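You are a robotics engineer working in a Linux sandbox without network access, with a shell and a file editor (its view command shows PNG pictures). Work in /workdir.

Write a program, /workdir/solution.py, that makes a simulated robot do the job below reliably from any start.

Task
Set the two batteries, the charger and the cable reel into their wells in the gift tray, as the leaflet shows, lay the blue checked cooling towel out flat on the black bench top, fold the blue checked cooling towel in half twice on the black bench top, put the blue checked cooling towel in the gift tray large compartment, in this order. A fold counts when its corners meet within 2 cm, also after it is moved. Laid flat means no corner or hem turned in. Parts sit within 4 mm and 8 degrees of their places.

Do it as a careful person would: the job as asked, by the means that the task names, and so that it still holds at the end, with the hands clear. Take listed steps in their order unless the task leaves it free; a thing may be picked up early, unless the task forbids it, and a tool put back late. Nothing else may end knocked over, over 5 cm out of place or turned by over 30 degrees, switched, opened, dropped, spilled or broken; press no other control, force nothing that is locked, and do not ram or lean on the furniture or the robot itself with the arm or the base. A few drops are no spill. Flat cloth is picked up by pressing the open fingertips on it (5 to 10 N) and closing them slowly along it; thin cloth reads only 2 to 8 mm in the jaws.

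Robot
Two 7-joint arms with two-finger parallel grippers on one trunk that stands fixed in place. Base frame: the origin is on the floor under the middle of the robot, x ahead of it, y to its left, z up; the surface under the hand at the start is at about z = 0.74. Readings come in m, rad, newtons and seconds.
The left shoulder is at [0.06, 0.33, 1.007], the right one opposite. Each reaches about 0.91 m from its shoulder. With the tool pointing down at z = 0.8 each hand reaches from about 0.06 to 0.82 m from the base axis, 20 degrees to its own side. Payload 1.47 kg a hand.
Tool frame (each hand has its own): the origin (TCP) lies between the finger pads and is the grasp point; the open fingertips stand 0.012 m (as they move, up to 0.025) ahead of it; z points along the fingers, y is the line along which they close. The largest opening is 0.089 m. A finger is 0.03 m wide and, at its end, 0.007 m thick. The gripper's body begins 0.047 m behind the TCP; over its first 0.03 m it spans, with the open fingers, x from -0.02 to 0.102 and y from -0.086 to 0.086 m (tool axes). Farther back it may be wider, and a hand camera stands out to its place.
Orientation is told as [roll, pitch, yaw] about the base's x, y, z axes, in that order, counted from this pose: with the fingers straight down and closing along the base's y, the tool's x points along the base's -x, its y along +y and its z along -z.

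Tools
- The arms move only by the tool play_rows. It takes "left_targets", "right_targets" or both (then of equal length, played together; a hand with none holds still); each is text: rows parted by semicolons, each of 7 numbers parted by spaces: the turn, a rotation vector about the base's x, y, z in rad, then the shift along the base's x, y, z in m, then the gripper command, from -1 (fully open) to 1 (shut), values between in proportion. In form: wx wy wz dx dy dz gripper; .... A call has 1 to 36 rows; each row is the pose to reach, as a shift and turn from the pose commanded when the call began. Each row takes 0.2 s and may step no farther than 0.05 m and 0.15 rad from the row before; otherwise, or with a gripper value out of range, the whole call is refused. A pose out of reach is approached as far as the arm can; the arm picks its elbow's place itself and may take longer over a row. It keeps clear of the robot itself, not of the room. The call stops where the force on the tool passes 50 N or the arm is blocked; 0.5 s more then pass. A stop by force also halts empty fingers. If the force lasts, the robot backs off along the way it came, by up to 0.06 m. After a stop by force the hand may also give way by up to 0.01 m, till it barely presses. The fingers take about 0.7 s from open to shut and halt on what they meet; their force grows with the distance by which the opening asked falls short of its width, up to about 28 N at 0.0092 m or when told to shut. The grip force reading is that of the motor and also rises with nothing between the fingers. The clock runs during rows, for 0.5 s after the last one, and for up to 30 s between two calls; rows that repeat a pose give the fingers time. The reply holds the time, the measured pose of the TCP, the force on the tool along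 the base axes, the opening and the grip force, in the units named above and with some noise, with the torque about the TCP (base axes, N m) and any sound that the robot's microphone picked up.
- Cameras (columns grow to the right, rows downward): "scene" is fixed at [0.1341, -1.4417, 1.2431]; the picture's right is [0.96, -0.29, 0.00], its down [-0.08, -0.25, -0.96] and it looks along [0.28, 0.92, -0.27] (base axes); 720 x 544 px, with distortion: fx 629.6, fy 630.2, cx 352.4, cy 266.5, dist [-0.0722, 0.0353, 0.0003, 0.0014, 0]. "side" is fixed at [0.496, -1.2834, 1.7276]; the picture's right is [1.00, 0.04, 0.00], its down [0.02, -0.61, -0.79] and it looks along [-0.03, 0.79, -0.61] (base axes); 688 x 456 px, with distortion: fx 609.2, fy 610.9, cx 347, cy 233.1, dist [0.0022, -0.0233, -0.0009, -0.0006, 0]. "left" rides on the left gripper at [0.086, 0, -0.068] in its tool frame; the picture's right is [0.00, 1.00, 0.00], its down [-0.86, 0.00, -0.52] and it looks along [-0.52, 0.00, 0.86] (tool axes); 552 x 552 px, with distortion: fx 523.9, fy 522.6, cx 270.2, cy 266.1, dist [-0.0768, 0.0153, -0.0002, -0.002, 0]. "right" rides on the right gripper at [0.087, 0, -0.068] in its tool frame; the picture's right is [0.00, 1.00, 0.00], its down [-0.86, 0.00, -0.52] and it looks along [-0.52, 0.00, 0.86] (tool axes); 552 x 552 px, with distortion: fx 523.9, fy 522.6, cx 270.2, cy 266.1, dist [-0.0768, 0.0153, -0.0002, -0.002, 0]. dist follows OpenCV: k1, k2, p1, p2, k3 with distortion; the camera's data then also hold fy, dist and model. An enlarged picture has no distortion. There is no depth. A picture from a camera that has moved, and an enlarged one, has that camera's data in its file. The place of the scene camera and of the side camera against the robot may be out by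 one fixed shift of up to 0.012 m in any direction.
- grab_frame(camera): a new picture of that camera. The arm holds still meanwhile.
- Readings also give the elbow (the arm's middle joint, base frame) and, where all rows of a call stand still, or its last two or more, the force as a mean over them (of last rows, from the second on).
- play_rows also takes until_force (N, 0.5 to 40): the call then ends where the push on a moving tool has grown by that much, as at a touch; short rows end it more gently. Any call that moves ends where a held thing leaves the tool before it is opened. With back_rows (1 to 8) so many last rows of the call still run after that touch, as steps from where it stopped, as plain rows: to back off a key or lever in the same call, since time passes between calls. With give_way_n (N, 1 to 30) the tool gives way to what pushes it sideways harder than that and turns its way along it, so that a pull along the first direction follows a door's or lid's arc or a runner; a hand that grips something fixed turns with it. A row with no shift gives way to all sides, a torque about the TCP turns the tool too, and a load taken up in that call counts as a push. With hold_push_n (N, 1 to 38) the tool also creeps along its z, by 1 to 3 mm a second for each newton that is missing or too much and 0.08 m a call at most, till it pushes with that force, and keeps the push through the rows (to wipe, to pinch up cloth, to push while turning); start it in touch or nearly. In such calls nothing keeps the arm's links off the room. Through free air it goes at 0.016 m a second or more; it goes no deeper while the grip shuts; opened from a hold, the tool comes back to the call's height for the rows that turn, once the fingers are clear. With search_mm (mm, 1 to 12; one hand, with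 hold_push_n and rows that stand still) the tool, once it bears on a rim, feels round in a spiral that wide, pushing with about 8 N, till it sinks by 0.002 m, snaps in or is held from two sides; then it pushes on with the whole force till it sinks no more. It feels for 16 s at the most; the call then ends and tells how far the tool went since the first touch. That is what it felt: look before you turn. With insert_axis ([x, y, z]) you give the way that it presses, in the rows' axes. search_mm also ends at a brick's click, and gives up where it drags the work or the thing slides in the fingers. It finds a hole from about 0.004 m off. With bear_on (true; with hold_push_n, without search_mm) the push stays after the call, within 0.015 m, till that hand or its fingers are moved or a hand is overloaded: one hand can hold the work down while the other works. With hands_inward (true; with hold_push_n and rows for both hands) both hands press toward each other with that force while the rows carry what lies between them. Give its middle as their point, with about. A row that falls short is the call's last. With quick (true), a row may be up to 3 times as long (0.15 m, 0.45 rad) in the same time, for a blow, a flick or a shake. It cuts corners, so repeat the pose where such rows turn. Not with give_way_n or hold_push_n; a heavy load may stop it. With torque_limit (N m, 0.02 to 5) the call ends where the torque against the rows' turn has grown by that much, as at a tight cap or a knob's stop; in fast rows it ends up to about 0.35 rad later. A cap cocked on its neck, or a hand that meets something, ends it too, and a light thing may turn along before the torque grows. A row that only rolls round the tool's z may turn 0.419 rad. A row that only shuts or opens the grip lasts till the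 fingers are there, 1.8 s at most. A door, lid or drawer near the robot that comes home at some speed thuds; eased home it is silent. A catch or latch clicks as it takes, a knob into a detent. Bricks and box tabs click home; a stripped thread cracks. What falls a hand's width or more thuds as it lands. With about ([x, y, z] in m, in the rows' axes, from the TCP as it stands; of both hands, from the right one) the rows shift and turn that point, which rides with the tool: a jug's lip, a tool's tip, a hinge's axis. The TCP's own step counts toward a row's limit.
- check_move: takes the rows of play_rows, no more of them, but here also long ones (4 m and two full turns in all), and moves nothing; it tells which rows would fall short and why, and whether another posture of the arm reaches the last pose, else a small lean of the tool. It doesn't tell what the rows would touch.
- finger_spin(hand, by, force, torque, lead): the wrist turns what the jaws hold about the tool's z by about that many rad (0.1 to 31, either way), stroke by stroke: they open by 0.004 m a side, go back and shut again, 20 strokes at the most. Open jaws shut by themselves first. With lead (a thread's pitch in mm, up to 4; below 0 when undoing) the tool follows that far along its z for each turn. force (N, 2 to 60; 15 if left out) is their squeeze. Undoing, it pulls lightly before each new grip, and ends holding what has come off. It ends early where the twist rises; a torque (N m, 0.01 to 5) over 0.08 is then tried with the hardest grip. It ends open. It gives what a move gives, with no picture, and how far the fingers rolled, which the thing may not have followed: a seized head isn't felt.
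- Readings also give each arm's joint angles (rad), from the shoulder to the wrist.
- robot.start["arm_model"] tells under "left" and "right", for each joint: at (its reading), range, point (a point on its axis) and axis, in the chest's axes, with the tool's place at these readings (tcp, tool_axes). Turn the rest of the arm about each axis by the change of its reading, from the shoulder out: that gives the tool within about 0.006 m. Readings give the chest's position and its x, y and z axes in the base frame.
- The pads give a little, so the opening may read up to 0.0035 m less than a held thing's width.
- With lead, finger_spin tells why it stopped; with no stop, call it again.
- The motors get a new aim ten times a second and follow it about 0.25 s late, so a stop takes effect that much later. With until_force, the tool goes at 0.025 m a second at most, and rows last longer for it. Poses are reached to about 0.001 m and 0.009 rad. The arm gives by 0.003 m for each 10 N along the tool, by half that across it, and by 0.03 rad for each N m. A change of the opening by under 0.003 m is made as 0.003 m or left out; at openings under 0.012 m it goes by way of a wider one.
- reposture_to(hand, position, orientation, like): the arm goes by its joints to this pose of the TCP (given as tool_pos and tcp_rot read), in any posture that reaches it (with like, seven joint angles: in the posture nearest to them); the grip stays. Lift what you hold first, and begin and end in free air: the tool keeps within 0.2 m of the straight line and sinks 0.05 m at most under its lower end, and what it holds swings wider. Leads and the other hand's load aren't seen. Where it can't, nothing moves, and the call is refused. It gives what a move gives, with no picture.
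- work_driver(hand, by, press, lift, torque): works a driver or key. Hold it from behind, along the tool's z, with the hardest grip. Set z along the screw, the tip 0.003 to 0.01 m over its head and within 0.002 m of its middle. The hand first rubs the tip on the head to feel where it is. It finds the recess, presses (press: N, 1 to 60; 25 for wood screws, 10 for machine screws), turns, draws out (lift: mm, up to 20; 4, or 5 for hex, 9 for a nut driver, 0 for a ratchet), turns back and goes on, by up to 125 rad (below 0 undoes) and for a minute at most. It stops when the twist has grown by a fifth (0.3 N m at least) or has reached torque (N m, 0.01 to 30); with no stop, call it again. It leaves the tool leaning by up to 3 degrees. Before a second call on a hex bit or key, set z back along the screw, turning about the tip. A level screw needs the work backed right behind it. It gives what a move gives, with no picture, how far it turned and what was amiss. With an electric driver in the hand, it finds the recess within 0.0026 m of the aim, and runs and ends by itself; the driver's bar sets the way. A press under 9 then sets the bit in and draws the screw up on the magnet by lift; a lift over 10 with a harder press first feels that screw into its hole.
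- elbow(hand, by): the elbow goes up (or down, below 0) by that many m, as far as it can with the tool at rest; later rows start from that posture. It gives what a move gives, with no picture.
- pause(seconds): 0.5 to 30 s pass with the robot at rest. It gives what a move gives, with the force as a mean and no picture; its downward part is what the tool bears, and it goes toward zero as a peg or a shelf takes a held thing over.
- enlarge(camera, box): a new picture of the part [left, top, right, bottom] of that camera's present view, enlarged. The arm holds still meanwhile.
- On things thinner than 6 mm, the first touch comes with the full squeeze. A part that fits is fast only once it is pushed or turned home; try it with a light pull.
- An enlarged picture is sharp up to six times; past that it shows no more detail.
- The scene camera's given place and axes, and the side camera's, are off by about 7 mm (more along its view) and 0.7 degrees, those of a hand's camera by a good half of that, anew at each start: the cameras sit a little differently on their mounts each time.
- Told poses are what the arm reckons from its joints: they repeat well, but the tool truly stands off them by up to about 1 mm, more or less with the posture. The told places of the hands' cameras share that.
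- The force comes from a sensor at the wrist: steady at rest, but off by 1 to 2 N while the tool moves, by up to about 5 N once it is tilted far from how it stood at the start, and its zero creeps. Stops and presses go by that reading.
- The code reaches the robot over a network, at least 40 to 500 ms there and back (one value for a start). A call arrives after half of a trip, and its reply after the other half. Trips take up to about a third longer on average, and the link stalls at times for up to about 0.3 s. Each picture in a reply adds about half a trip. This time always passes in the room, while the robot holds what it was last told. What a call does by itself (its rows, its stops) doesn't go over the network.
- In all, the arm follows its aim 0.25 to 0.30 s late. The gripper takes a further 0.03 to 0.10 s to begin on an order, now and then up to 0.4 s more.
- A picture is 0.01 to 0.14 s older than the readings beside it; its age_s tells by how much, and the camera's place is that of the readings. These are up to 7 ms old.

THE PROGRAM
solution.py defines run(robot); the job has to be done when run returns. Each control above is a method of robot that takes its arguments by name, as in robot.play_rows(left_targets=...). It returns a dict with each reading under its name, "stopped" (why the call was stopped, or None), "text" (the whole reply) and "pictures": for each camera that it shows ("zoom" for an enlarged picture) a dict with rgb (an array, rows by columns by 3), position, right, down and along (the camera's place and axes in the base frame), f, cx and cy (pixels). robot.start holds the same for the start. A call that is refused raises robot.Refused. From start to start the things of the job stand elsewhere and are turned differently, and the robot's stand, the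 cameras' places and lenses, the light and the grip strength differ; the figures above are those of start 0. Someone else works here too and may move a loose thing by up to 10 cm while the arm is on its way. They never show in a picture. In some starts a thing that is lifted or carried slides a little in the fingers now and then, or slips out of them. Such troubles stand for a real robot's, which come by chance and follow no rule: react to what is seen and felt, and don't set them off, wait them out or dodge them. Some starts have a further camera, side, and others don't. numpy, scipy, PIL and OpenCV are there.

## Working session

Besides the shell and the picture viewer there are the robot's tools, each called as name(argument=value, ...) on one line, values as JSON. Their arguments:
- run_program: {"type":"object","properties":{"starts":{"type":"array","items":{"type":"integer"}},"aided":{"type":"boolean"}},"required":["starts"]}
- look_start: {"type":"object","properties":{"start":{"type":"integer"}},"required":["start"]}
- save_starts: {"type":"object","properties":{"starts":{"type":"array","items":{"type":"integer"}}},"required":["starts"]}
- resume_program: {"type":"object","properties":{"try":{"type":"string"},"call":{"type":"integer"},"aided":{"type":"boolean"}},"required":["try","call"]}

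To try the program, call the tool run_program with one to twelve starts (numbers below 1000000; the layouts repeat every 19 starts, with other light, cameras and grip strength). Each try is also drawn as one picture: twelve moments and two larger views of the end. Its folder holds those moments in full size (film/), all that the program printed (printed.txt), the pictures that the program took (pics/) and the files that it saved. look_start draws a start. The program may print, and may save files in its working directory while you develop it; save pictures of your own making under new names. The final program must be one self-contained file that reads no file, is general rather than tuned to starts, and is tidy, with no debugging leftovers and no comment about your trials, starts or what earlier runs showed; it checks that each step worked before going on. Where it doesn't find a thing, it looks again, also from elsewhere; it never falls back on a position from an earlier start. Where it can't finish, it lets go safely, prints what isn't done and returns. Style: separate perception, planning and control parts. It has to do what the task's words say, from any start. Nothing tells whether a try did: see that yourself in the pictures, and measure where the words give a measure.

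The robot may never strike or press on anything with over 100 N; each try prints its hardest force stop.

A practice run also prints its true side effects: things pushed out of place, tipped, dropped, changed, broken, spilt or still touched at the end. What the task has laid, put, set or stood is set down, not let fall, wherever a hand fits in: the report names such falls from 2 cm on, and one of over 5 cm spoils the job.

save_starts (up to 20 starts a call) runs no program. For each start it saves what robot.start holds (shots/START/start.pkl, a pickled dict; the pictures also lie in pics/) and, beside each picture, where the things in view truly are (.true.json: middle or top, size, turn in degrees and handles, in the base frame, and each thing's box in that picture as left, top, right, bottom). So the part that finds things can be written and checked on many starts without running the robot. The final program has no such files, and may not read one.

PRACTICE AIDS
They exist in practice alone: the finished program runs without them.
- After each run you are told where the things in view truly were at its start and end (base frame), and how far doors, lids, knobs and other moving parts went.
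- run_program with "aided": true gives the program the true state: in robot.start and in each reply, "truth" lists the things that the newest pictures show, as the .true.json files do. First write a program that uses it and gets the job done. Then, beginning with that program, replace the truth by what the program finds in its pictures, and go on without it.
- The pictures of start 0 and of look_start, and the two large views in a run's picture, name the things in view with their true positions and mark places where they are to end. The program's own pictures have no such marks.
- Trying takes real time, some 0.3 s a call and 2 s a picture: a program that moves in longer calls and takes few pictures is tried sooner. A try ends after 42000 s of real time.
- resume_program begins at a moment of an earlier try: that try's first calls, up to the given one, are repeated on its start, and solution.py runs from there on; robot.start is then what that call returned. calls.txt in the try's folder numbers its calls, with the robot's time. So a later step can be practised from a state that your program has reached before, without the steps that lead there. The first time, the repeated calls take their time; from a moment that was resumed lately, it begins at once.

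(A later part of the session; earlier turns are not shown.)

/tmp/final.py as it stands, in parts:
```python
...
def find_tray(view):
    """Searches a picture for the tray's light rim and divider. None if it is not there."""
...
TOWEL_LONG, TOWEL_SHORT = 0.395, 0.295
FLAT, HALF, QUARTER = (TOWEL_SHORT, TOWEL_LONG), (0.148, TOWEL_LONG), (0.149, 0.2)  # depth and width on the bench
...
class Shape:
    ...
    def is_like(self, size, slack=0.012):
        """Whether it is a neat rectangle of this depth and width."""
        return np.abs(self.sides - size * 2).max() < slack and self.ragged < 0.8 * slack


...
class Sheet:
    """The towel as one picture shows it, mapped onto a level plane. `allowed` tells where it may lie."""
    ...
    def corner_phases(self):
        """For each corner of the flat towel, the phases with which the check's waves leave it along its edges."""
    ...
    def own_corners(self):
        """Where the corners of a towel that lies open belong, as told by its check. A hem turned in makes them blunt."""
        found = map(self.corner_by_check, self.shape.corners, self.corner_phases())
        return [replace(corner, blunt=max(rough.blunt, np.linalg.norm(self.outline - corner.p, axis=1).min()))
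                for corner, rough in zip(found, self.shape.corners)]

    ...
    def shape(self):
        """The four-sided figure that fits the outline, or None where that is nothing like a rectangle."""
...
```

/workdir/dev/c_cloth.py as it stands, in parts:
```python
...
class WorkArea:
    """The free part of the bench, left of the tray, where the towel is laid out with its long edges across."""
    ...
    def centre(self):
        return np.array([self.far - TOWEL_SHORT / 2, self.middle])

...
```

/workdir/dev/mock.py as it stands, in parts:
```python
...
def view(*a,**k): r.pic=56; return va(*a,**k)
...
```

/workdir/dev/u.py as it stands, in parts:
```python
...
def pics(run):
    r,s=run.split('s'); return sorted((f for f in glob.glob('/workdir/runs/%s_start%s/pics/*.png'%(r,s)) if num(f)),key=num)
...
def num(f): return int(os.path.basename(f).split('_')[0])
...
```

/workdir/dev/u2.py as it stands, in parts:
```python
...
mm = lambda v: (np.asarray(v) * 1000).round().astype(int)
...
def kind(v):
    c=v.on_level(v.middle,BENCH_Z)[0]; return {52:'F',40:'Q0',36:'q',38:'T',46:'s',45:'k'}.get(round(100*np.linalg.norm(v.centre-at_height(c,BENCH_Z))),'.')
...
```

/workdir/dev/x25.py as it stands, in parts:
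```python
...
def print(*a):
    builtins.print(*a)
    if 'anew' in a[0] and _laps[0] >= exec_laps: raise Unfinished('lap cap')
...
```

View /workdir/v/flat102.jpg

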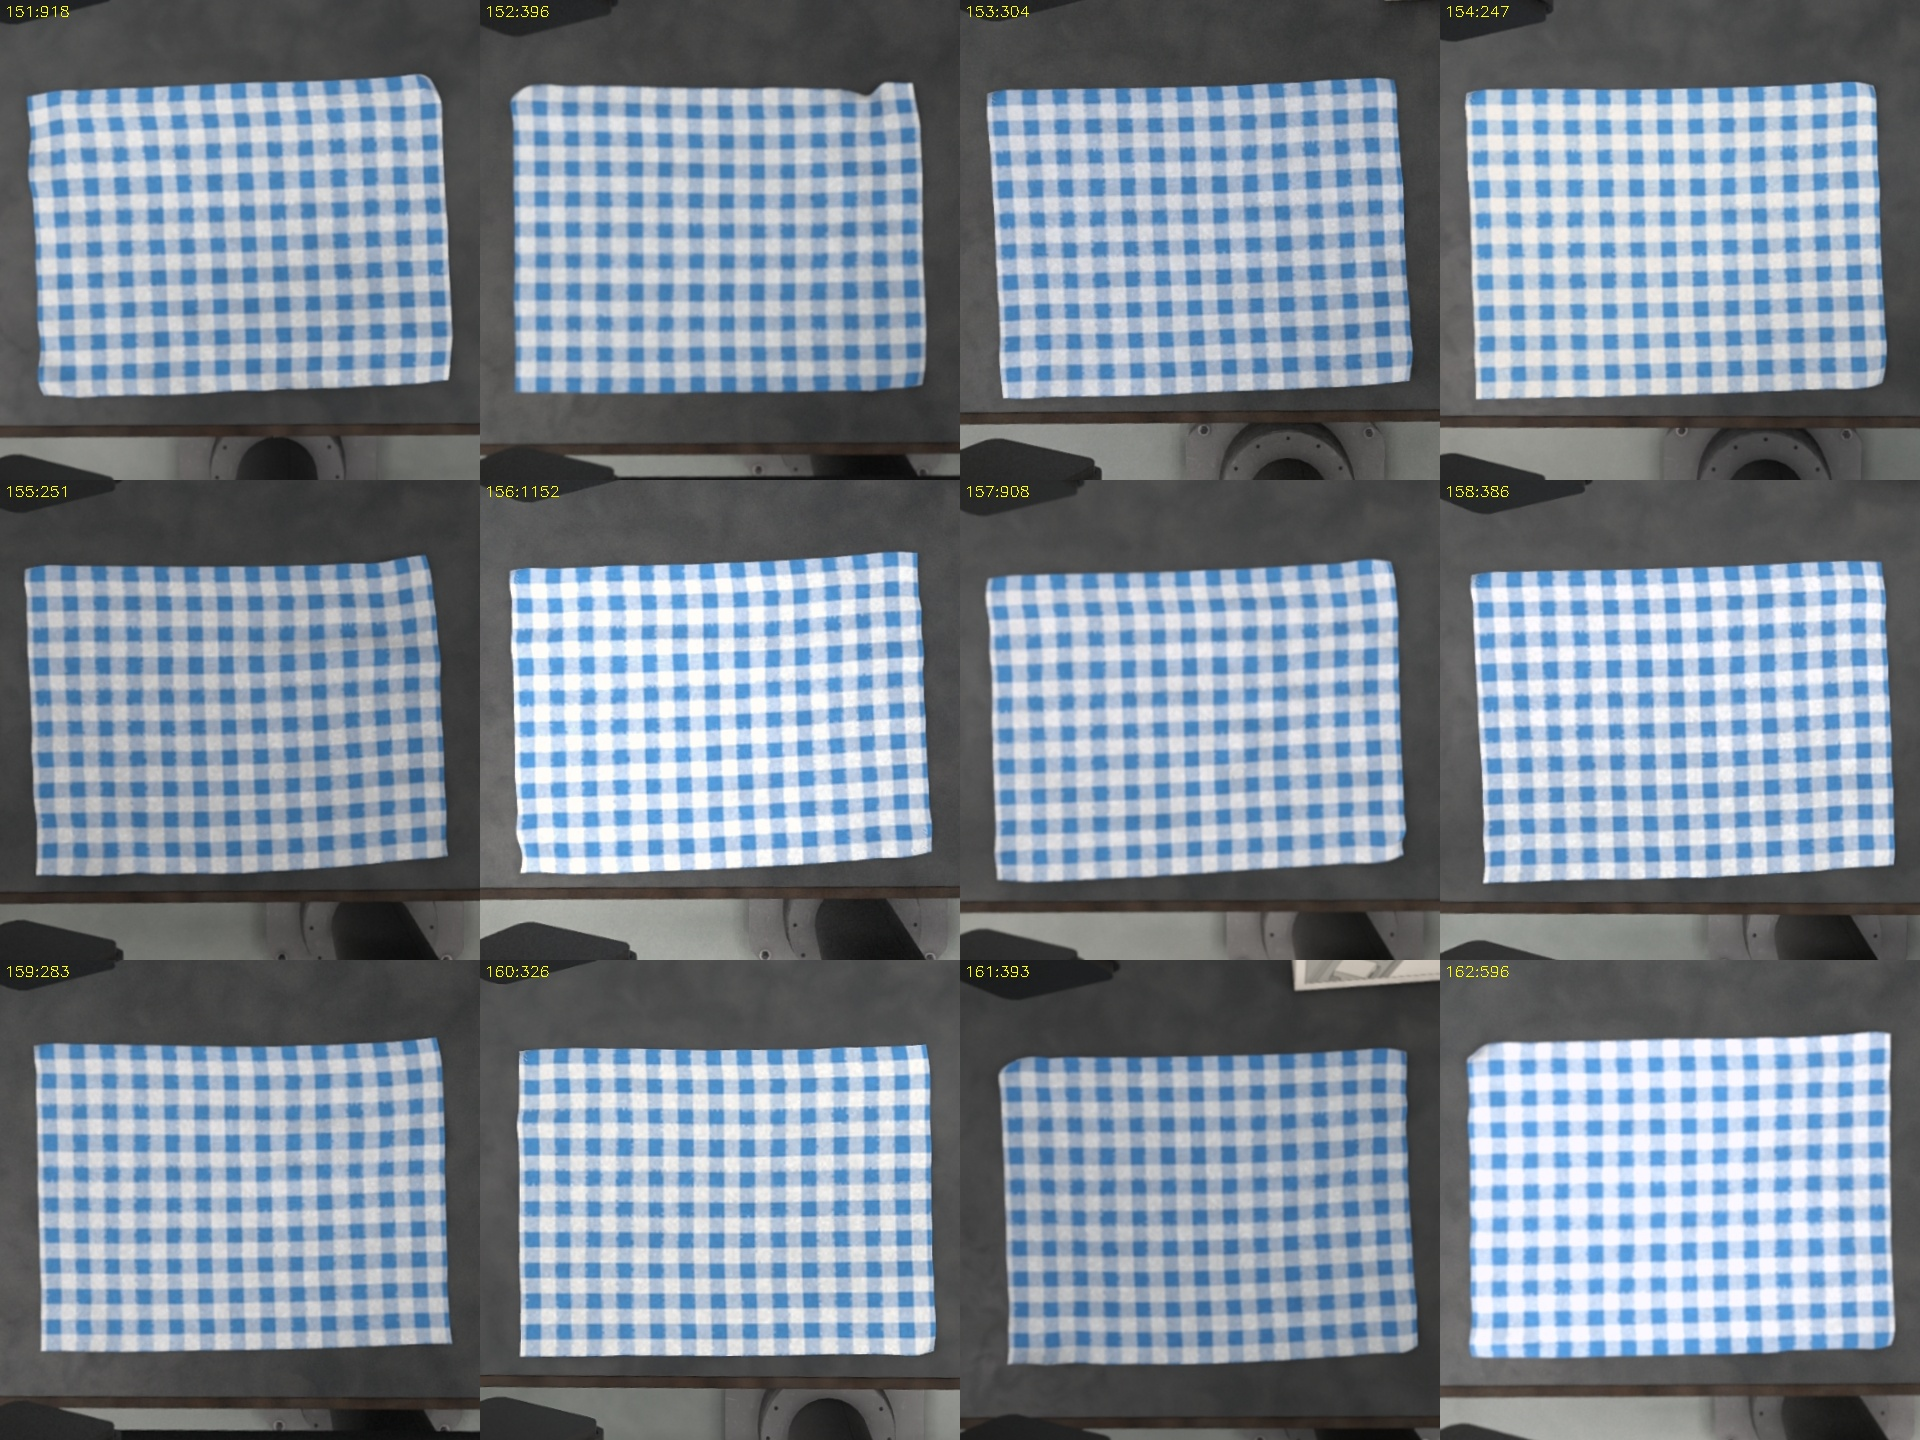

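View /workdir/v/half102.jpg

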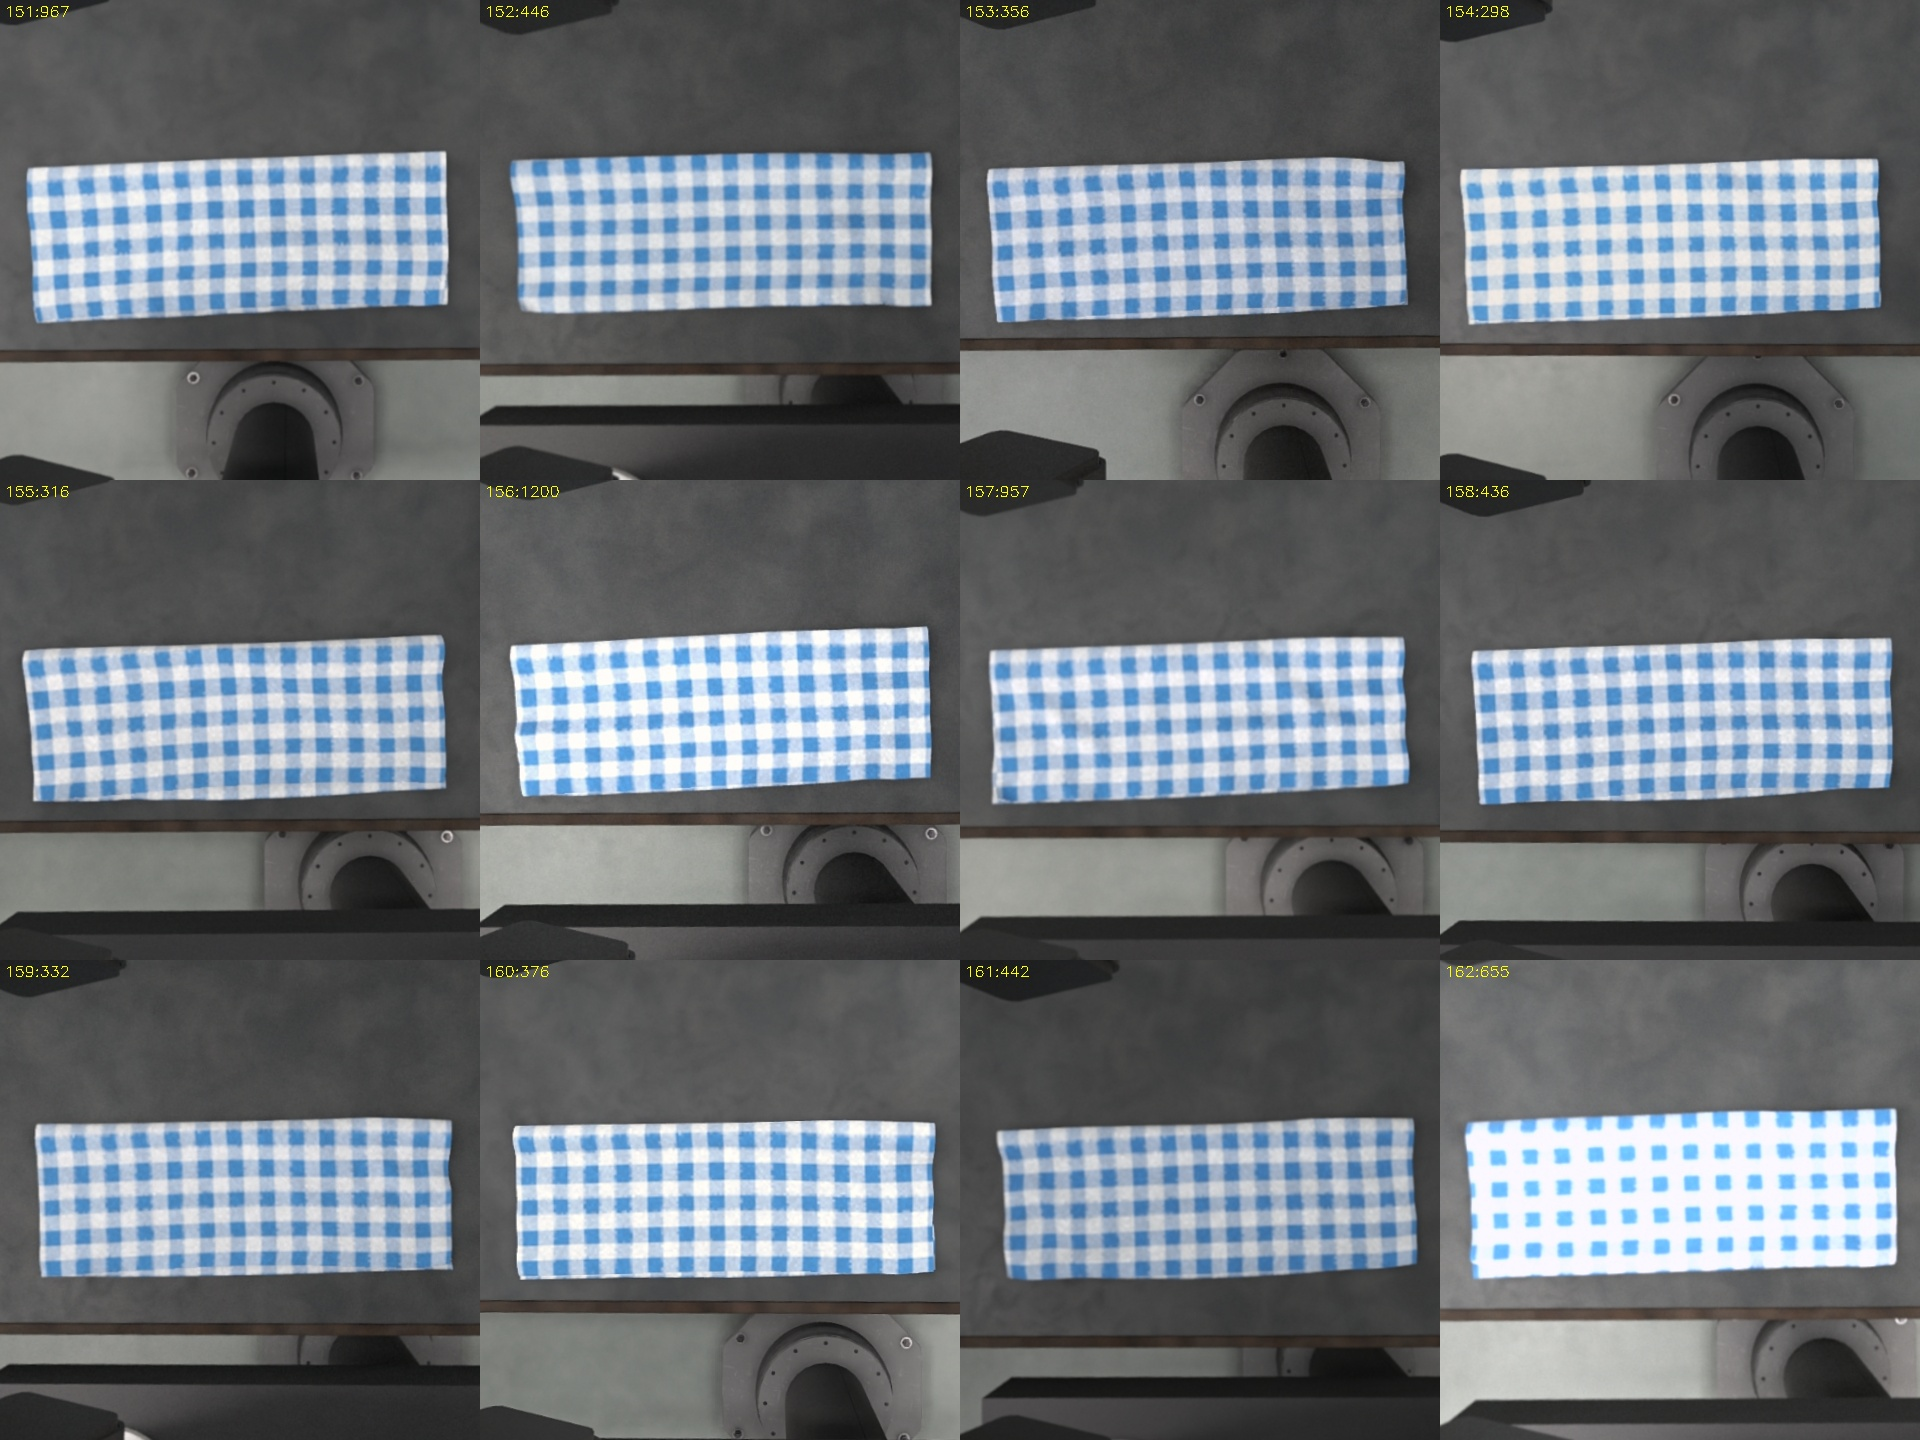

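View /workdir/v/fin102.jpg

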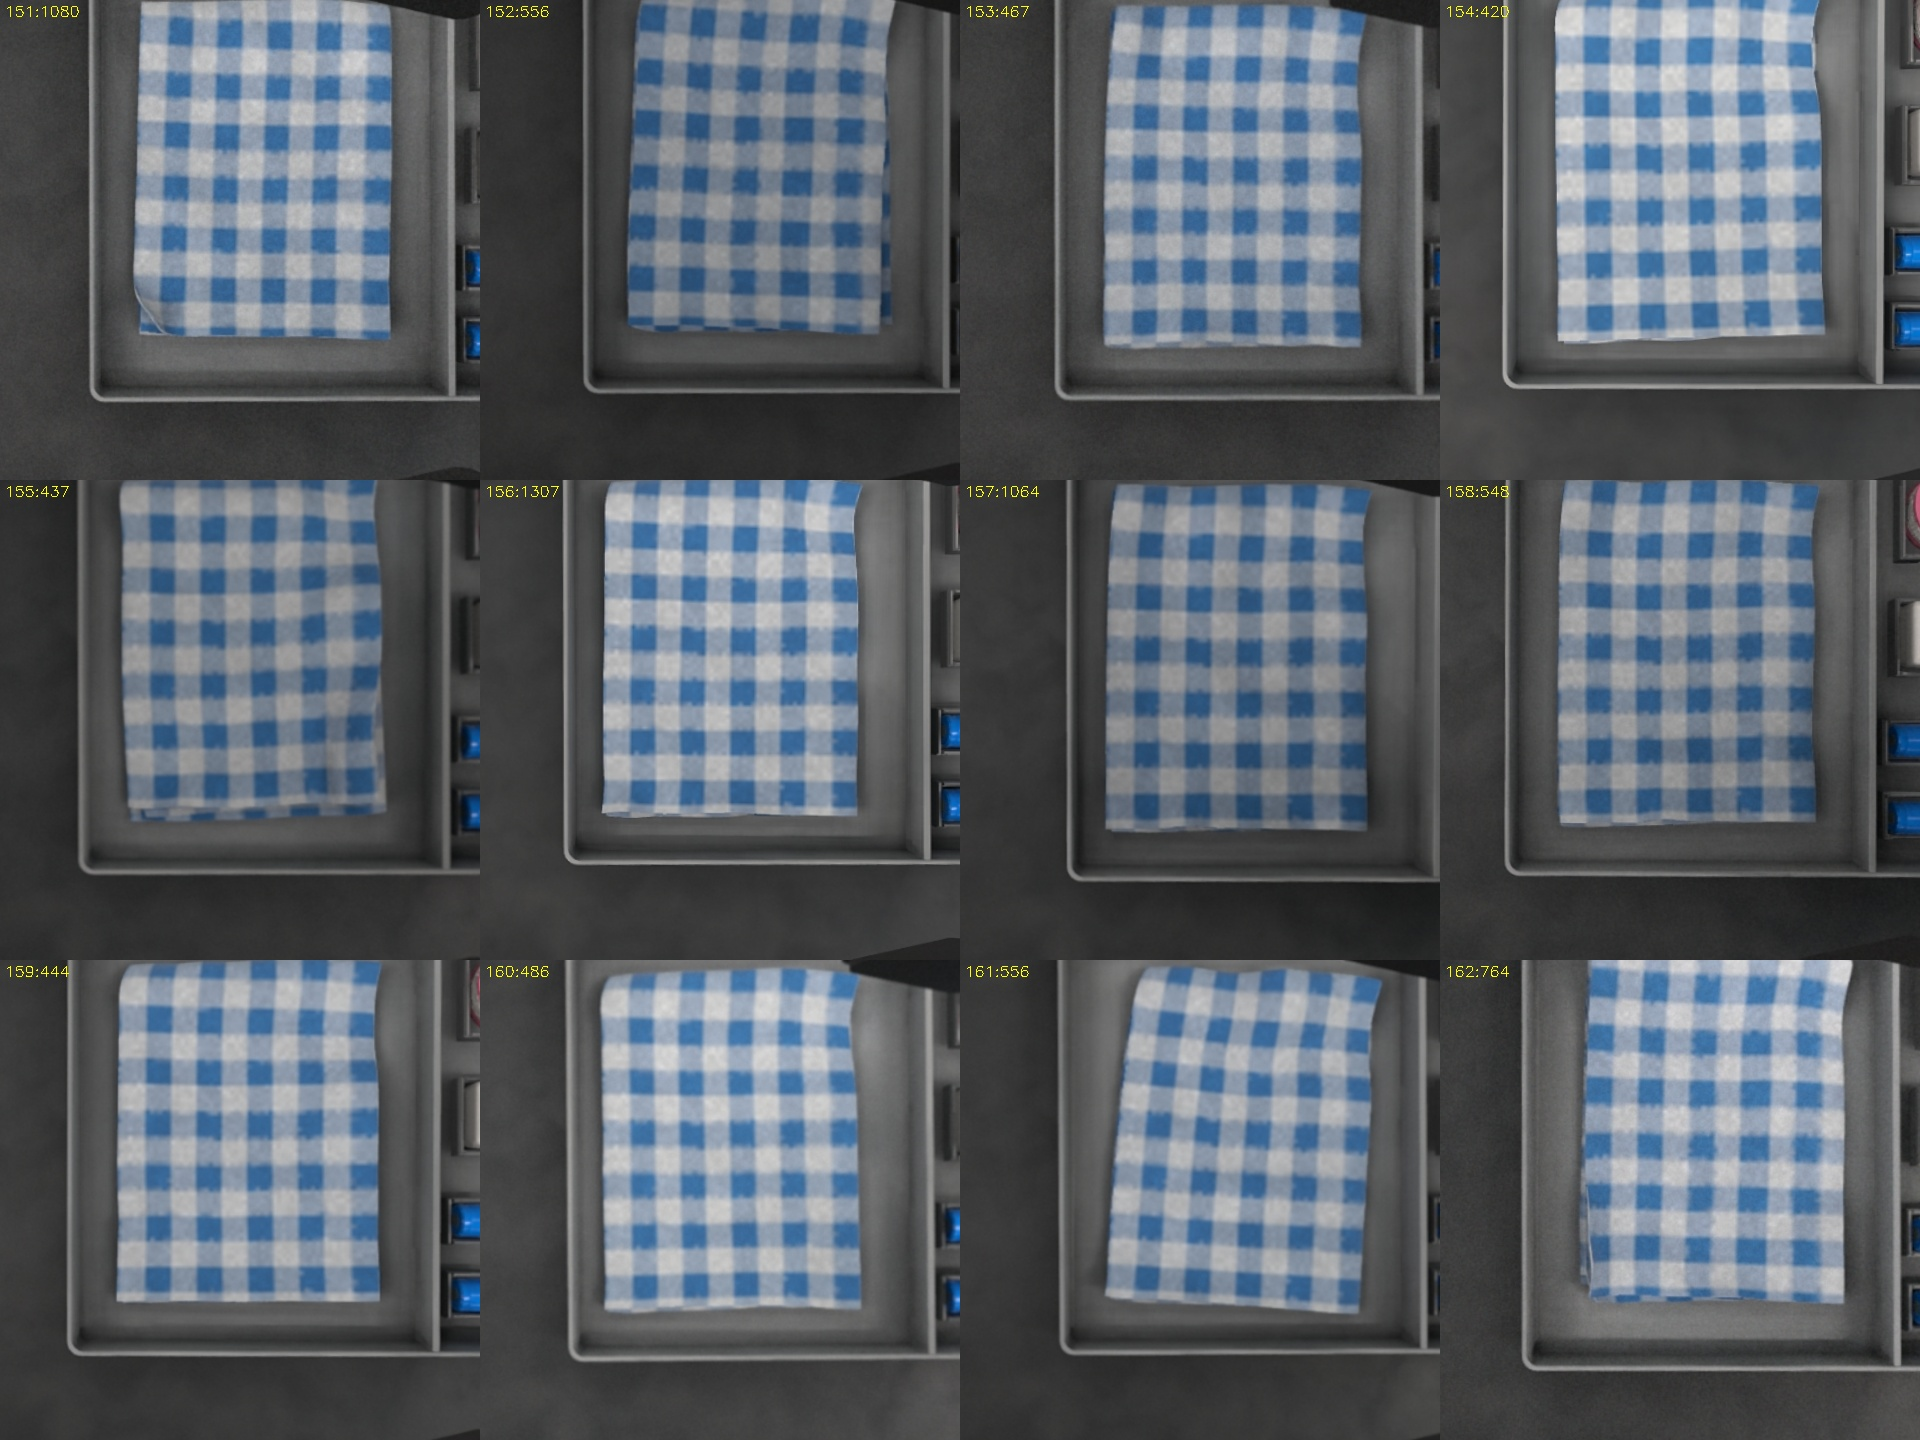

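```bash
cd /workdir/dev; cat > u4.py <<'EOF'
"""u4.py RUN STARTS: history of the flat surveys"""
from u2 import *
for s in sys.argv[2:]:
    run=sys.argv[1]+'s'+s; F=pics(run); tray=None; print('---',s)
    calls=[l.split() for l in open('/workdir/runs/%s_start%s/calls.txt'%(sys.argv[1],s))]; T=[float(c[1]) for c in calls if c[3]=='grab_frame']
    for i,f in enumerate(F):
        v=view(f); k=kind(v)
        if k=='k' and (t:=find_tray(v)): tray=t
        if k=='Q0': print(num(f),'Q0')
        if k=='F':
            a=WorkArea(tray.centre[0]-.24,tray); S=Sheet(v,functools.partial(a.shows_bench,v))
            if S.shape and S.shape.is_like(FLAT,.03):
                ph=S.corner_phases()[3]
                print(num(f),'%.0fs'%T[min(i,len(T)-1)],'blunt NR FR FL NL',mm([c.blunt for c in S.own_corners()]),'odd' if math.cos(ph[0])*math.sin(ph[1])>0 else 'even','like',S.shape.is_like(FLAT),'rag',mm(S.shape.ragged))
            else: print(num(f),'%.0fs'%T[min(i,len(T)-1)],'area %.2f'%(S.area/TOWEL_LONG/TOWEL_SHORT))
EOF
python3 u4.py 102 151 152 156 157 161 162
```

```text
--- 151
157 225s area 0.32
234 364s area 0.62
237 367s area 0.62
314 499s blunt NR FR FL NL [ 8 22  4  4] odd like True rag 9
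328 526s blunt NR FR FL NL [7 7 3 4] odd like True rag 3
365 591s blunt NR FR FL NL [17 13 10  7] even like True rag 4
387 635s blunt NR FR FL NL [18  4  5  6] even like True rag 3
434 731s area 0.33
499 849s area 0.55
574 993s blunt NR FR FL NL [ 4 19  0 13] odd like False rag 8
596 1039s blunt NR FR FL NL [ 4 11  1 11] odd like False rag 7
633 1106s blunt NR FR FL NL [17  8 10  6] even like True rag 4
646 1127s blunt NR FR FL NL [17  7  3  6] even like True rag 3
683 1195s blunt NR FR FL NL [ 8 24  4  5] odd like False rag 10
697 1223s blunt NR FR FL NL [ 8 10  4  5] odd like True rag 3
733 1288s blunt NR FR FL NL [18  6 14  6] even like True rag 4
746 1310s blunt NR FR FL NL [18  7  7  6] even like True rag 3
783 1382s blunt NR FR FL NL [ 7 22  5 15] odd like True rag 8
796 1410s blunt NR FR FL NL [ 7  7  5 16] odd like True rag 3
833 1482s blunt NR FR FL NL [23 10 21  5] even like False rag 9
855 1528s blunt NR FR FL NL [23  8 10  6] even like False rag 10
892 1594s blunt NR FR FL NL [ 7 27  5  5] odd like False rag 12
905 1624s blunt NR FR FL NL [ 7 17  5  5] odd like True rag 5
918 1651s blunt NR FR FL NL [ 7 11  5  5] odd like True rag 2
953 1722s area 0.52
967 1752s area 0.52
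987 Q0
--- 152
189 294s area 0.30
192 298s area 0.30
269 449s area 0.27
291 496s area 0.40
365 643s blunt NR FR FL NL [12  9 15  3] even like True rag 9
396 707s blunt NR FR FL NL [8 6 9 2] even like True rag 6
431 779s area 0.51
446 812s area 0.51
465 Q0
--- 156
152 196s area 0.30
155 199s area 0.31
233 328s area 0.29
292 420s area 0.26
295 423s area 0.26
320 464s area 0.38
324 467s area 0.38
382 566s area 0.55
437 658s area 0.40
464 708s area 0.38
467 711s area 0.38
529 819s area 0.46
554 857s area 0.26
557 860s area 0.25
611 952s area 0.61
667 1044s area 0.56
709 1116s blunt NR FR FL NL [ 2 17  3 12] odd like False rag 10
731 1161s blunt NR FR FL NL [ 2  7  4 11] odd like True rag 3
770 1232s blunt NR FR FL NL [12 10 11  7] even like True rag 4
800 1289s blunt NR FR FL NL [11  5  5  7] even like True rag 3
840 1357s blunt NR FR FL NL [ 5 12  5  5] odd like True rag 3
853 1384s blunt NR FR FL NL [5 6 5 5] odd like True rag 2
893 1453s blunt NR FR FL NL [15 12 10  5] even like True rag 2
914 1494s blunt NR FR FL NL [14  5  4  6] even like True rag 2
954 1562s blunt NR FR FL NL [ 6 13  7  5] odd like True rag 2
968 1589s blunt NR FR FL NL [6 6 7 5] odd like True rag 2
1004 1658s blunt NR FR FL NL [16 11 10  7] even like True rag 3
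1026 1699s blunt NR FR FL NL [15  4  3  7] even like True rag 3
1064 1766s blunt NR FR FL NL [ 8 23  6 10] odd like False rag 8
1085 1811s blunt NR FR FL NL [7 6 6 7] odd like False rag 6
1123 1882s blunt NR FR FL NL [13 11 10  5] even like True rag 4
1152 1941s blunt NR FR FL NL [5 3 3 6] even like True rag 4
1186 2003s area 0.51
1200 2033s area 0.51
1220 Q0
--- 157
235 375s area 0.27
238 379s area 0.27
303 508s area 0.52
358 617s blunt NR FR FL NL [ 6  9 21  9] even like True rag 8
389 686s blunt NR FR FL NL [6 2 9 5] even like True rag 4
425 761s area 0.51
439 796s area 0.50
459 Q0
462 834s area 0.31
485 882s area 0.07
542 1007s area 0.21
583 1092s area 0.29
605 1143s area 0.18
608 1147s area 0.18
631 1197s area 0.05
683 1309s area 0.18
686 1313s area 0.17
723 1396s area 0.49
763 1481s area 0.54
785 1530s area 0.54
798 1553s area 0.54
835 1629s area 0.53
848 1660s area 0.53
886 1742s area 0.53
908 1793s area 0.53
943 1869s area 0.40
957 1904s area 0.40
976 Q0
--- 161
160 208s area 0.27
163 211s area 0.27
212 304s area 0.28
266 401s area 0.37
289 443s area 0.41
362 567s blunt NR FR FL NL [10 12 17  2] even like True rag 8
393 623s blunt NR FR FL NL [ 7  6 11  1] even like True rag 3
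428 687s area 0.51
442 717s area 0.50
462 Q0
--- 162
244 365s area 0.31
247 368s area 0.31
310 479s area 0.61
336 528s area 0.36
339 532s area 0.36
374 599s area 0.35
433 706s area 0.49
459 755s area 0.54
500 831s blunt NR FR FL NL [12 11 14 17] odd like True rag 8
522 878s blunt NR FR FL NL [12  5  2 16] odd like False rag 7
561 954s blunt NR FR FL NL [ 6 11 22  4] even like False rag 8
583 1000s blunt NR FR FL NL [ 6  1 15  4] even like False rag 2
596 1022s blunt NR FR FL NL [ 6  1 11  4] even like False rag 2
641 1104s area 0.54
655 1136s area 0.54
675 Q0
```

```bash
cd /workdir/dev; python3 u.py 4 480 0 102s151:919-926 102s152:397-404 102s161:394-401 102s162:597-604
```

```text
(no output)
```

View /workdir/v/a.jpg

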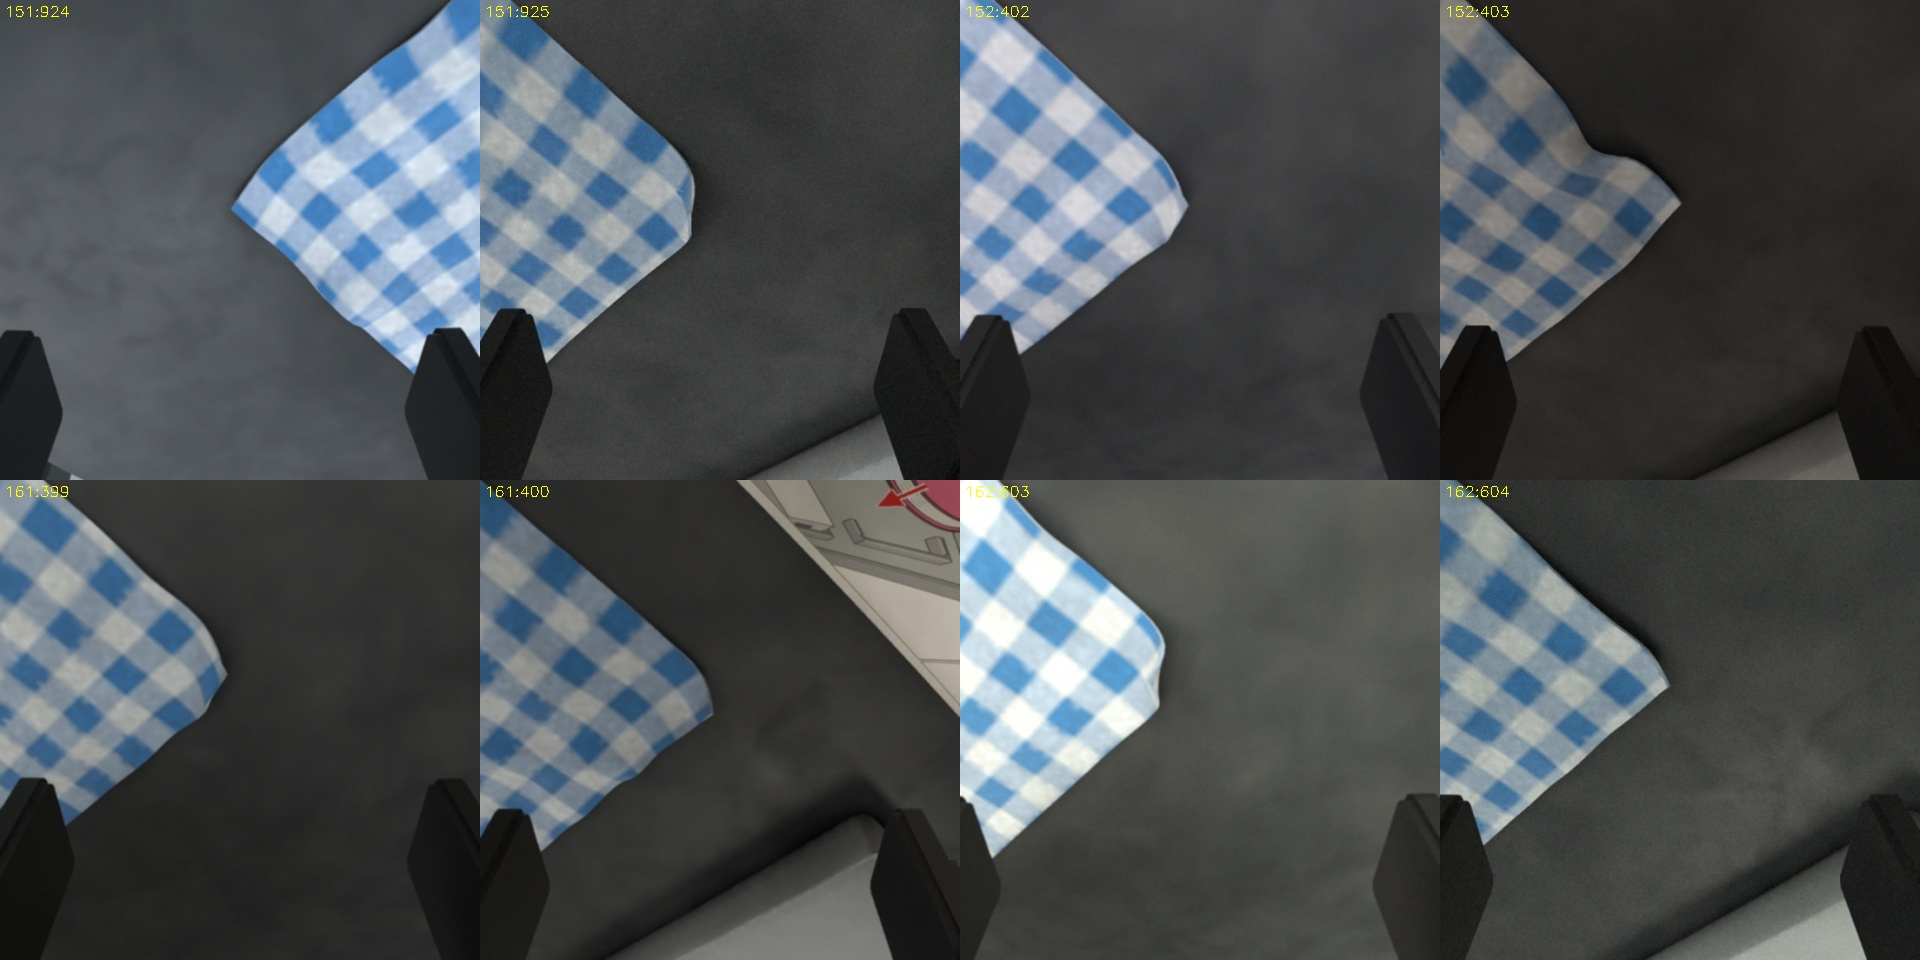

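```bash
cd /workdir/dev; ls old; grep -n "laying_line(np.array(\[area" -r old x*.py | grep -v "0.27, y" | cut -c1-220; grep -n -i "over the edge\|bench's edge\|drape" -r old x*.py | cut -c1-200 | head; cat c_plan.py | sed -n 1,132p; cat x5.py | head -120
```

```text
c_cloth_028.py
e_cloth_028.py
sol102.py
v101
v102
v46
v47
v59
v62
v67
v82
v92
v94
v95
v96
v97
v98
v99
old/v92/e_cloth.py:281:        line = laying_line(np.array([area.near - 0.045, area.middle]), np.array([area.far - 0.02, area.middle]), 0.275)
old/v99/e_cloth.py:300:        line = laying_line(np.array([area.near - 0.045, area.middle]), np.array([area.far - 0.02, area.middle]), 0.275)
old/v99/solution_final.py:1981:        line = laying_line(np.array([area.near - 0.045, area.middle]), np.array([area.far - 0.02, area.middle]), 0.275)
old/sol102.py:1999:        line = laying_line(np.array([area.near - 0.045, area.middle]), np.array([area.far - 0.02, area.middle]), 0.275)
old/v98/e_cloth.py:300:        line = laying_line(np.array([area.near - 0.045, area.middle]), np.array([area.far - 0.02, area.middle]), 0.275)
old/e_cloth_028.py:183:        line = laying_line(np.array([area.edge - 0.015, area.middle]), np.array([area.far - 0.02, area.middle]), 0.275)
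old/e_cloth_028.py:193:        line = laying_line(np.array([area.edge + 0.31, y]), np.array([area.edge + 0.04, y]), 0.23)
old/v67/e_cloth.py:258:        line = laying_line(np.array([area.near - 0.045, area.middle]), np.array([area.far - 0.02, area.middle]), 0.275)
old/v96/e_cloth.py:307:        line = laying_line(np.array([area.near - 0.045, area.middle]), np.array([area.far - 0.02, area.middle]), 0.275)
old/v102/e_cloth.py:303:        line = laying_line(np.array([area.near - 0.045, area.middle]), np.array([area.far - 0.02, area.middle]), 0.275)
old/v102/solution.py:1999:        line = laying_line(np.array([area.near - 0.045, area.middle]), np.array([area.far - 0.02, area.middle]), 0.275)
old/v62/e_cloth.py:250:        line = laying_line(np.array([area.near - 0.045, area.middle]), np.array([area.far - 0.02, area.middle]), 0.275)
old/v94/e_cloth.py:291:        line = laying_line(np.array([area.near - 0.045, area.middle]), np.array([area.far - 0.02, area.middle]), 0.275)
old/v47/e_cloth.py:200:        line = laying_line(np.array([area.edge - 0.015, area.middle]), np.array([area.far - 0.02, area.middle]), 0.275)
old/v47/e_cloth.py:216:        line = laying_line(np.array([area.edge + 0.03, y]), np.array([area.edge + 0.3, y]), 0.23)
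old/v97/e_cloth.py:291:        line = laying_line(np.array([area.near - 0.045, area.middle]), np.array([area.far - 0.02, area.middle]), 0.275)
old/v95/e_cloth.py:288:        line = laying_line(np.array([area.near - 0.045, area.middle]), np.array([area.far - 0.02, area.middle]), 0.275)
old/v82/e_cloth.py:272:        line = laying_line(np.array([area.near - 0.045, area.middle]), np.array([area.far - 0.02, area.middle]), 0.275)
old/v101/e_cloth.py:302:        line = laying_line(np.array([area.near - 0.045, area.middle]), np.array([area.far - 0.02, area.middle]), 0.275)
old/v59/e_cloth.py:232:        line = laying_line(np.array([area.near - 0.045, area.middle]), np.array([area.far - 0.02, area.middle]), 0.275)
old/v46/e_cloth.py:200:        line = laying_line(np.array([area.edge - 0.015, area.middle]), np.array([area.far - 0.02, area.middle]), 0.275)
old/v46/e_cloth.py:216:        line = laying_line(np.array([area.edge + 0.03, y]), np.array([area.edge + 0.3, y]), 0.23)
old/v92/e_parts.py:63:        raise Unfinished("the bench's edge was not found")
old/v99/e_parts.py:63:        raise Unfinished("the bench's edge was not found")
old/v99/b_see.py:189:    if kind is CHARGER and not parts and not lightest:  # at the bench's edge it may merge with the floor behind
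old/v99/solution_final.py:320:    if kind is CHARGER and not parts and not lightest:  # at the bench's edge it may merge with the floor behind
old/v99/solution_final.py:1449:        raise Unfinished("the bench's edge was not found")
old/sol102.py:320:    if kind is CHARGER and not parts and not lightest:  # at the bench's edge it may merge with the floor behind
old/sol102.py:1465:        raise Unfinished("the bench's edge was not found")
old/v98/e_parts.py:63:        raise Unfinished("the bench's edge was not found")
old/v98/b_see.py:189:    if kind is CHARGER and not parts and not lightest:  # at the bench's edge it may merge with the floor behind
old/v67/e_parts.py:63:        raise Unfinished("the bench's edge was not found")


# ---------------------------------------------------------------- planning: the hands and the parts

CAMERA_AT = np.array([0.0865, 0.0, -0.068])
CAMERA_ALONG = np.array([-0.5177, 0.0, 0.8556])
CAMERA_TILT = 0.544
CARRY_LIFT = 0.046
GRIP_HEIGHT = 0.0065  # of the fingertips over a part's underside: they do not fit between a well's brackets


def fingertip_lead(opening):
    """How far the fingertips stand ahead of the TCP; they swing forward as they close."""
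    return math.sqrt(0.055 ** 2 - (opening / 2 - 0.0085) ** 2) - 0.03


def middle_yaw(hand, xy):
    """The yaw in the middle of the wrist's range, with the camera facing away from the shoulder."""
    return angle_of(xy[:2] - SHOULDER[hand]) + SIDE[hand] * math.pi


def is_comfortable(hand, pose, tray=None):
    """Whether the arm takes this pose well inside its limits and clear of the leaflet."""
    offset = wrist_offset(hand, pose)
    outline = pose.p + np.array([[0.115, 0, -0.05], [0, 0.07, -0.05], [0, -0.07, -0.05], [0, 0, 0.02]]) @ pose.axes.T
    return (arm_stretch(hand, pose) < MOST_STRETCH and np.linalg.norm(offset) > 0.18 + 0.08 * np.linalg.norm(pose.lean)
            and abs(pose.yaw - angle_of(offset) - SIDE[hand] * math.pi) < 2.75
            and not (tray and tray.in_leaflet_zone(outline).any()))


def viewpoint(hand, target, distance, yaw, tray=None, tilt=CAMERA_TILT):
    """A comfortable pose from which the hand's camera looks at the target.

    The hand's tilt is kept near the given one, by default that for a view straight down."""
    for change in (0, -1, 1, -2, 2, -3, 3, -4, 4, -5, 5, -6):
        pose = Pose(np.zeros(3), yaw, heading(yaw) * (tilt + 0.11 * change))
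        pose.p = target - pose.axes @ (CAMERA_AT + distance * CAMERA_ALONG)
        if pose.p[2] > 0.83 and is_comfortable(hand, pose, tray):
            return pose
    return None


def calibration_poses(hand, target, tray):
    """Views of one spot from near and far and from several sides."""
    poses = []
    for quarters, distance, aside in ((0, 0.36, 0.1), (0, 0.36, -0.1), (0, 0.19, 0.0), (1, 0.19, 0.0),
                                      (1, 0.36, -0.1), (-1, 0.36, 0.1), (-1, 0.19, 0.0)):
        yaw = middle_yaw(hand, target) + quarters * math.pi / 2
        spot = target + at_height(left_of(heading(yaw)) * aside, 0.0)
        poses.append(viewpoint(hand, spot, distance, yaw, tray, tilt=0.1 if quarters else CAMERA_TILT))
    return [pose for pose in poses if pose and np.linalg.norm(pose.lean) < 0.7]


def parking_pose(hand):
    return Pose([0.32, SIDE[hand] * 0.58, 1.05], SIDE[hand] * math.pi)


def upright_pose(hand, xy, tip_z, yaw, opening, tray):
    """The upright pose with the fingertips at a place; of the two yaws that do, the more comfortable."""
    p, yaw = at_height(xy, tip_z + fingertip_lead(opening)), wrap(yaw, middle_yaw(hand, xy), math.pi)
    poses = [Pose(p, yaw + turn, opening=opening) for turn in (0.0, math.pi, -math.pi)]
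    return next((pose for pose in poses if is_comfortable(hand, pose, tray)), poses[0])


def grasp_pose(hand, part, tray, others):
    """Where the TCP goes to take a part across its width."""
    kind, yaw = part.kind, part.yaw
    if kind is REEL:  # the jaws close past whatever stands nearest
        wall = tray.points(at_height(np.clip(tray.local(part.p), -TRAY_HALF, TRAY_HALF), 0.0))[:2] - part.p[:2]
        near = [unit((o.p - part.p)[:2]) * (o.gap_to(part) - o.kind.length / 2) for o in others if o.gap_to(part) > 0.03]
        yaw = angle_of(min([wall, *near], key=np.linalg.norm))
    return upright_pose(hand, part.p[:2], BENCH_Z + GRIP_HEIGHT, yaw, kind.width, tray).but(opening=kind.width + 0.014)


def from_other_side(hand, pose, tray):
    """The same grasp with the camera on the other side, if the arm can take it."""
    turned = pose.but(yaw=wrap(pose.yaw + math.pi, middle_yaw(hand, pose.p)))
    return turned if is_comfortable(hand, turned, tray) else pose


def ground_under(points, tray, parts):
    """The height of the highest thing under some points of the plan."""
    ground = tray.ground_under(points).max()
    for part in parts:
        along, across = ((points - part.p[:2]) @ np.column_stack([heading(part.yaw), left_of(heading(part.yaw))])).T
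        if np.any((np.abs(along) < part.kind.length / 2) & (np.abs(across) < part.kind.width / 2)):
            ground = max(ground, part.p[2] + part.kind.height / 2)
    return ground


def stray_grasps(hand, kind, outline, tray, others):
    """Poses, best first and all unlike, in which the fingers get down beside a part that lies anyhow."""
    middle, lie, _, _ = bounding_box(outline)
    top = tray.ground_under(middle + 0.7 * (outline - middle)).max() + kind.height
    finger = np.stack(np.meshgrid(np.linspace(-0.016, 0.016, 17), np.linspace(0.002, 0.0135, 7)), axis=-1).reshape(-1, 2)
    found = []
    for turn, aside in itertools.product(np.arange(24) * math.pi / 24, (0.0, 0.004, -0.004, 0.008, -0.008, 0.012, -0.012)):
        axes = np.array([heading(lie + turn), left_of(heading(lie + turn))])
        low, high = np.percentile((outline - middle) @ axes[1], [0, 100])
        fingers = np.vstack([finger + [aside, high], -finger + [aside, low]]) @ axes + middle
        tips = max(ground_under(fingers, tray, others) + 0.0015, top - 0.016)
        skew = 0.0 if kind is REEL else abs(wrap(turn, 0.0, math.pi / 2))
        bite = top - tips - (0.007 if kind is BATTERY and high - low < 0.05 else 0.0)
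        if bite > 0.003 and skew < 0.3 and high - low < FULL_OPENING - 0.01:
            pose = upright_pose(hand, middle + [aside, (low + high) / 2] @ axes, tips, lie + turn, high - low + 0.007, tray)
            found.append((min(bite, 0.01) - 0.01 * skew - 0.2 * abs(aside) - 0.02 * (high - low), pose))
    poses = []
    for _, pose in sorted(found, key=lambda entry: -entry[0]):
        if all(abs(wrap(pose.yaw - better.yaw, 0.0, math.pi)) > 0.7 for better in poses):
            poses.append(pose)
    return poses


def spare_spot(tray, parts):
    """A clear place on the bench, left of the tray."""
    spots = [tray.points([x, y, 0.0])[:2] for y in (0.23, 0.31) for x in (-0.1, -0.02, 0.05)]
    return max(spots, key=lambda spot: min([0.11] + [np.linalg.norm(part.p[:2] - spot) for part in parts]))


def carried(part, before, after):
    """Where a part goes with an upright hand that moves from one pose to another."""
    turn = after.yaw - before.yaw
    return replace(part, p=after.p + Rotation.from_rotvec(turn * UP).apply(part.p - before.p), yaw=part.yaw + turn)


def pose_to_set(hand, pose, part, seat):
    """The upright pose that brings a part, now held at `pose`, to its seat."""
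    yaw = wrap(pose.yaw + seat.yaw - part.yaw, middle_yaw(hand, seat.p))
    if part.kind is REEL:
        yaw = wrap(seat.yaw, pose.yaw, math.pi)
    goal = Pose(pose.p, yaw, opening=pose.opening)
    return goal.shifted(seat.p - carried(part, pose, goal).p)
_run = run
_ci = ClothHandler.__init__
def _init(s, b):
    _ci(s, b); note('edge', s.area.edge, s.area.middle, 'call', _D.calls); _D.area = s.area
    pickle.dump((b.tray.centre, b.tray.yaw, b.eyes.mount, s.area.edge), open('state.pkl', 'wb'))
ClothHandler.__init__ = _init
trace(ClothHandler, 'shake_out'); trace(Folder, 'put_in_tray', 'fold_twice')
FORCE = False
def force(name):
    f = getattr(Folder, name); n = [0]
    def g(s):
        r = f(s); n[0] += 1
        if n[0] == 1 and not _D.again: note('FORCED', name, r); return False
        return r
    setattr(Folder, name, g)
_D.again = False
_so = ClothHandler.shake_out
def _shake(s):
    _D.again = _D.again or _D.folded; return _so(s)
ClothHandler.shake_out = _shake
_D.folded = False
_fi = Folder.__init__
def _finit(s, *a):
    _D.again = _D.folded; _D.folded = True; _fi(s, *a)
Folder.__init__ = _finit
def run(robot):
    import os, re
    m = re.search(r'start(\d+)', os.getcwd())
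    if FORCE: force('put_in_tray' if not m or int(m[1]) % 3 else 'fold_twice')
    pickle.dump({a: b for a, b in robot.start.items() if a not in ('pictures', 'truth', 'text')}, open('record.pkl', 'wb'))
    try: _run(Counting(robot))
    except Exception:
        import traceback; note('CRASH', traceback.format_exc()); print('CRASH')
    note('END', _D.arms.reading['clock'], time.time() - T0)
```

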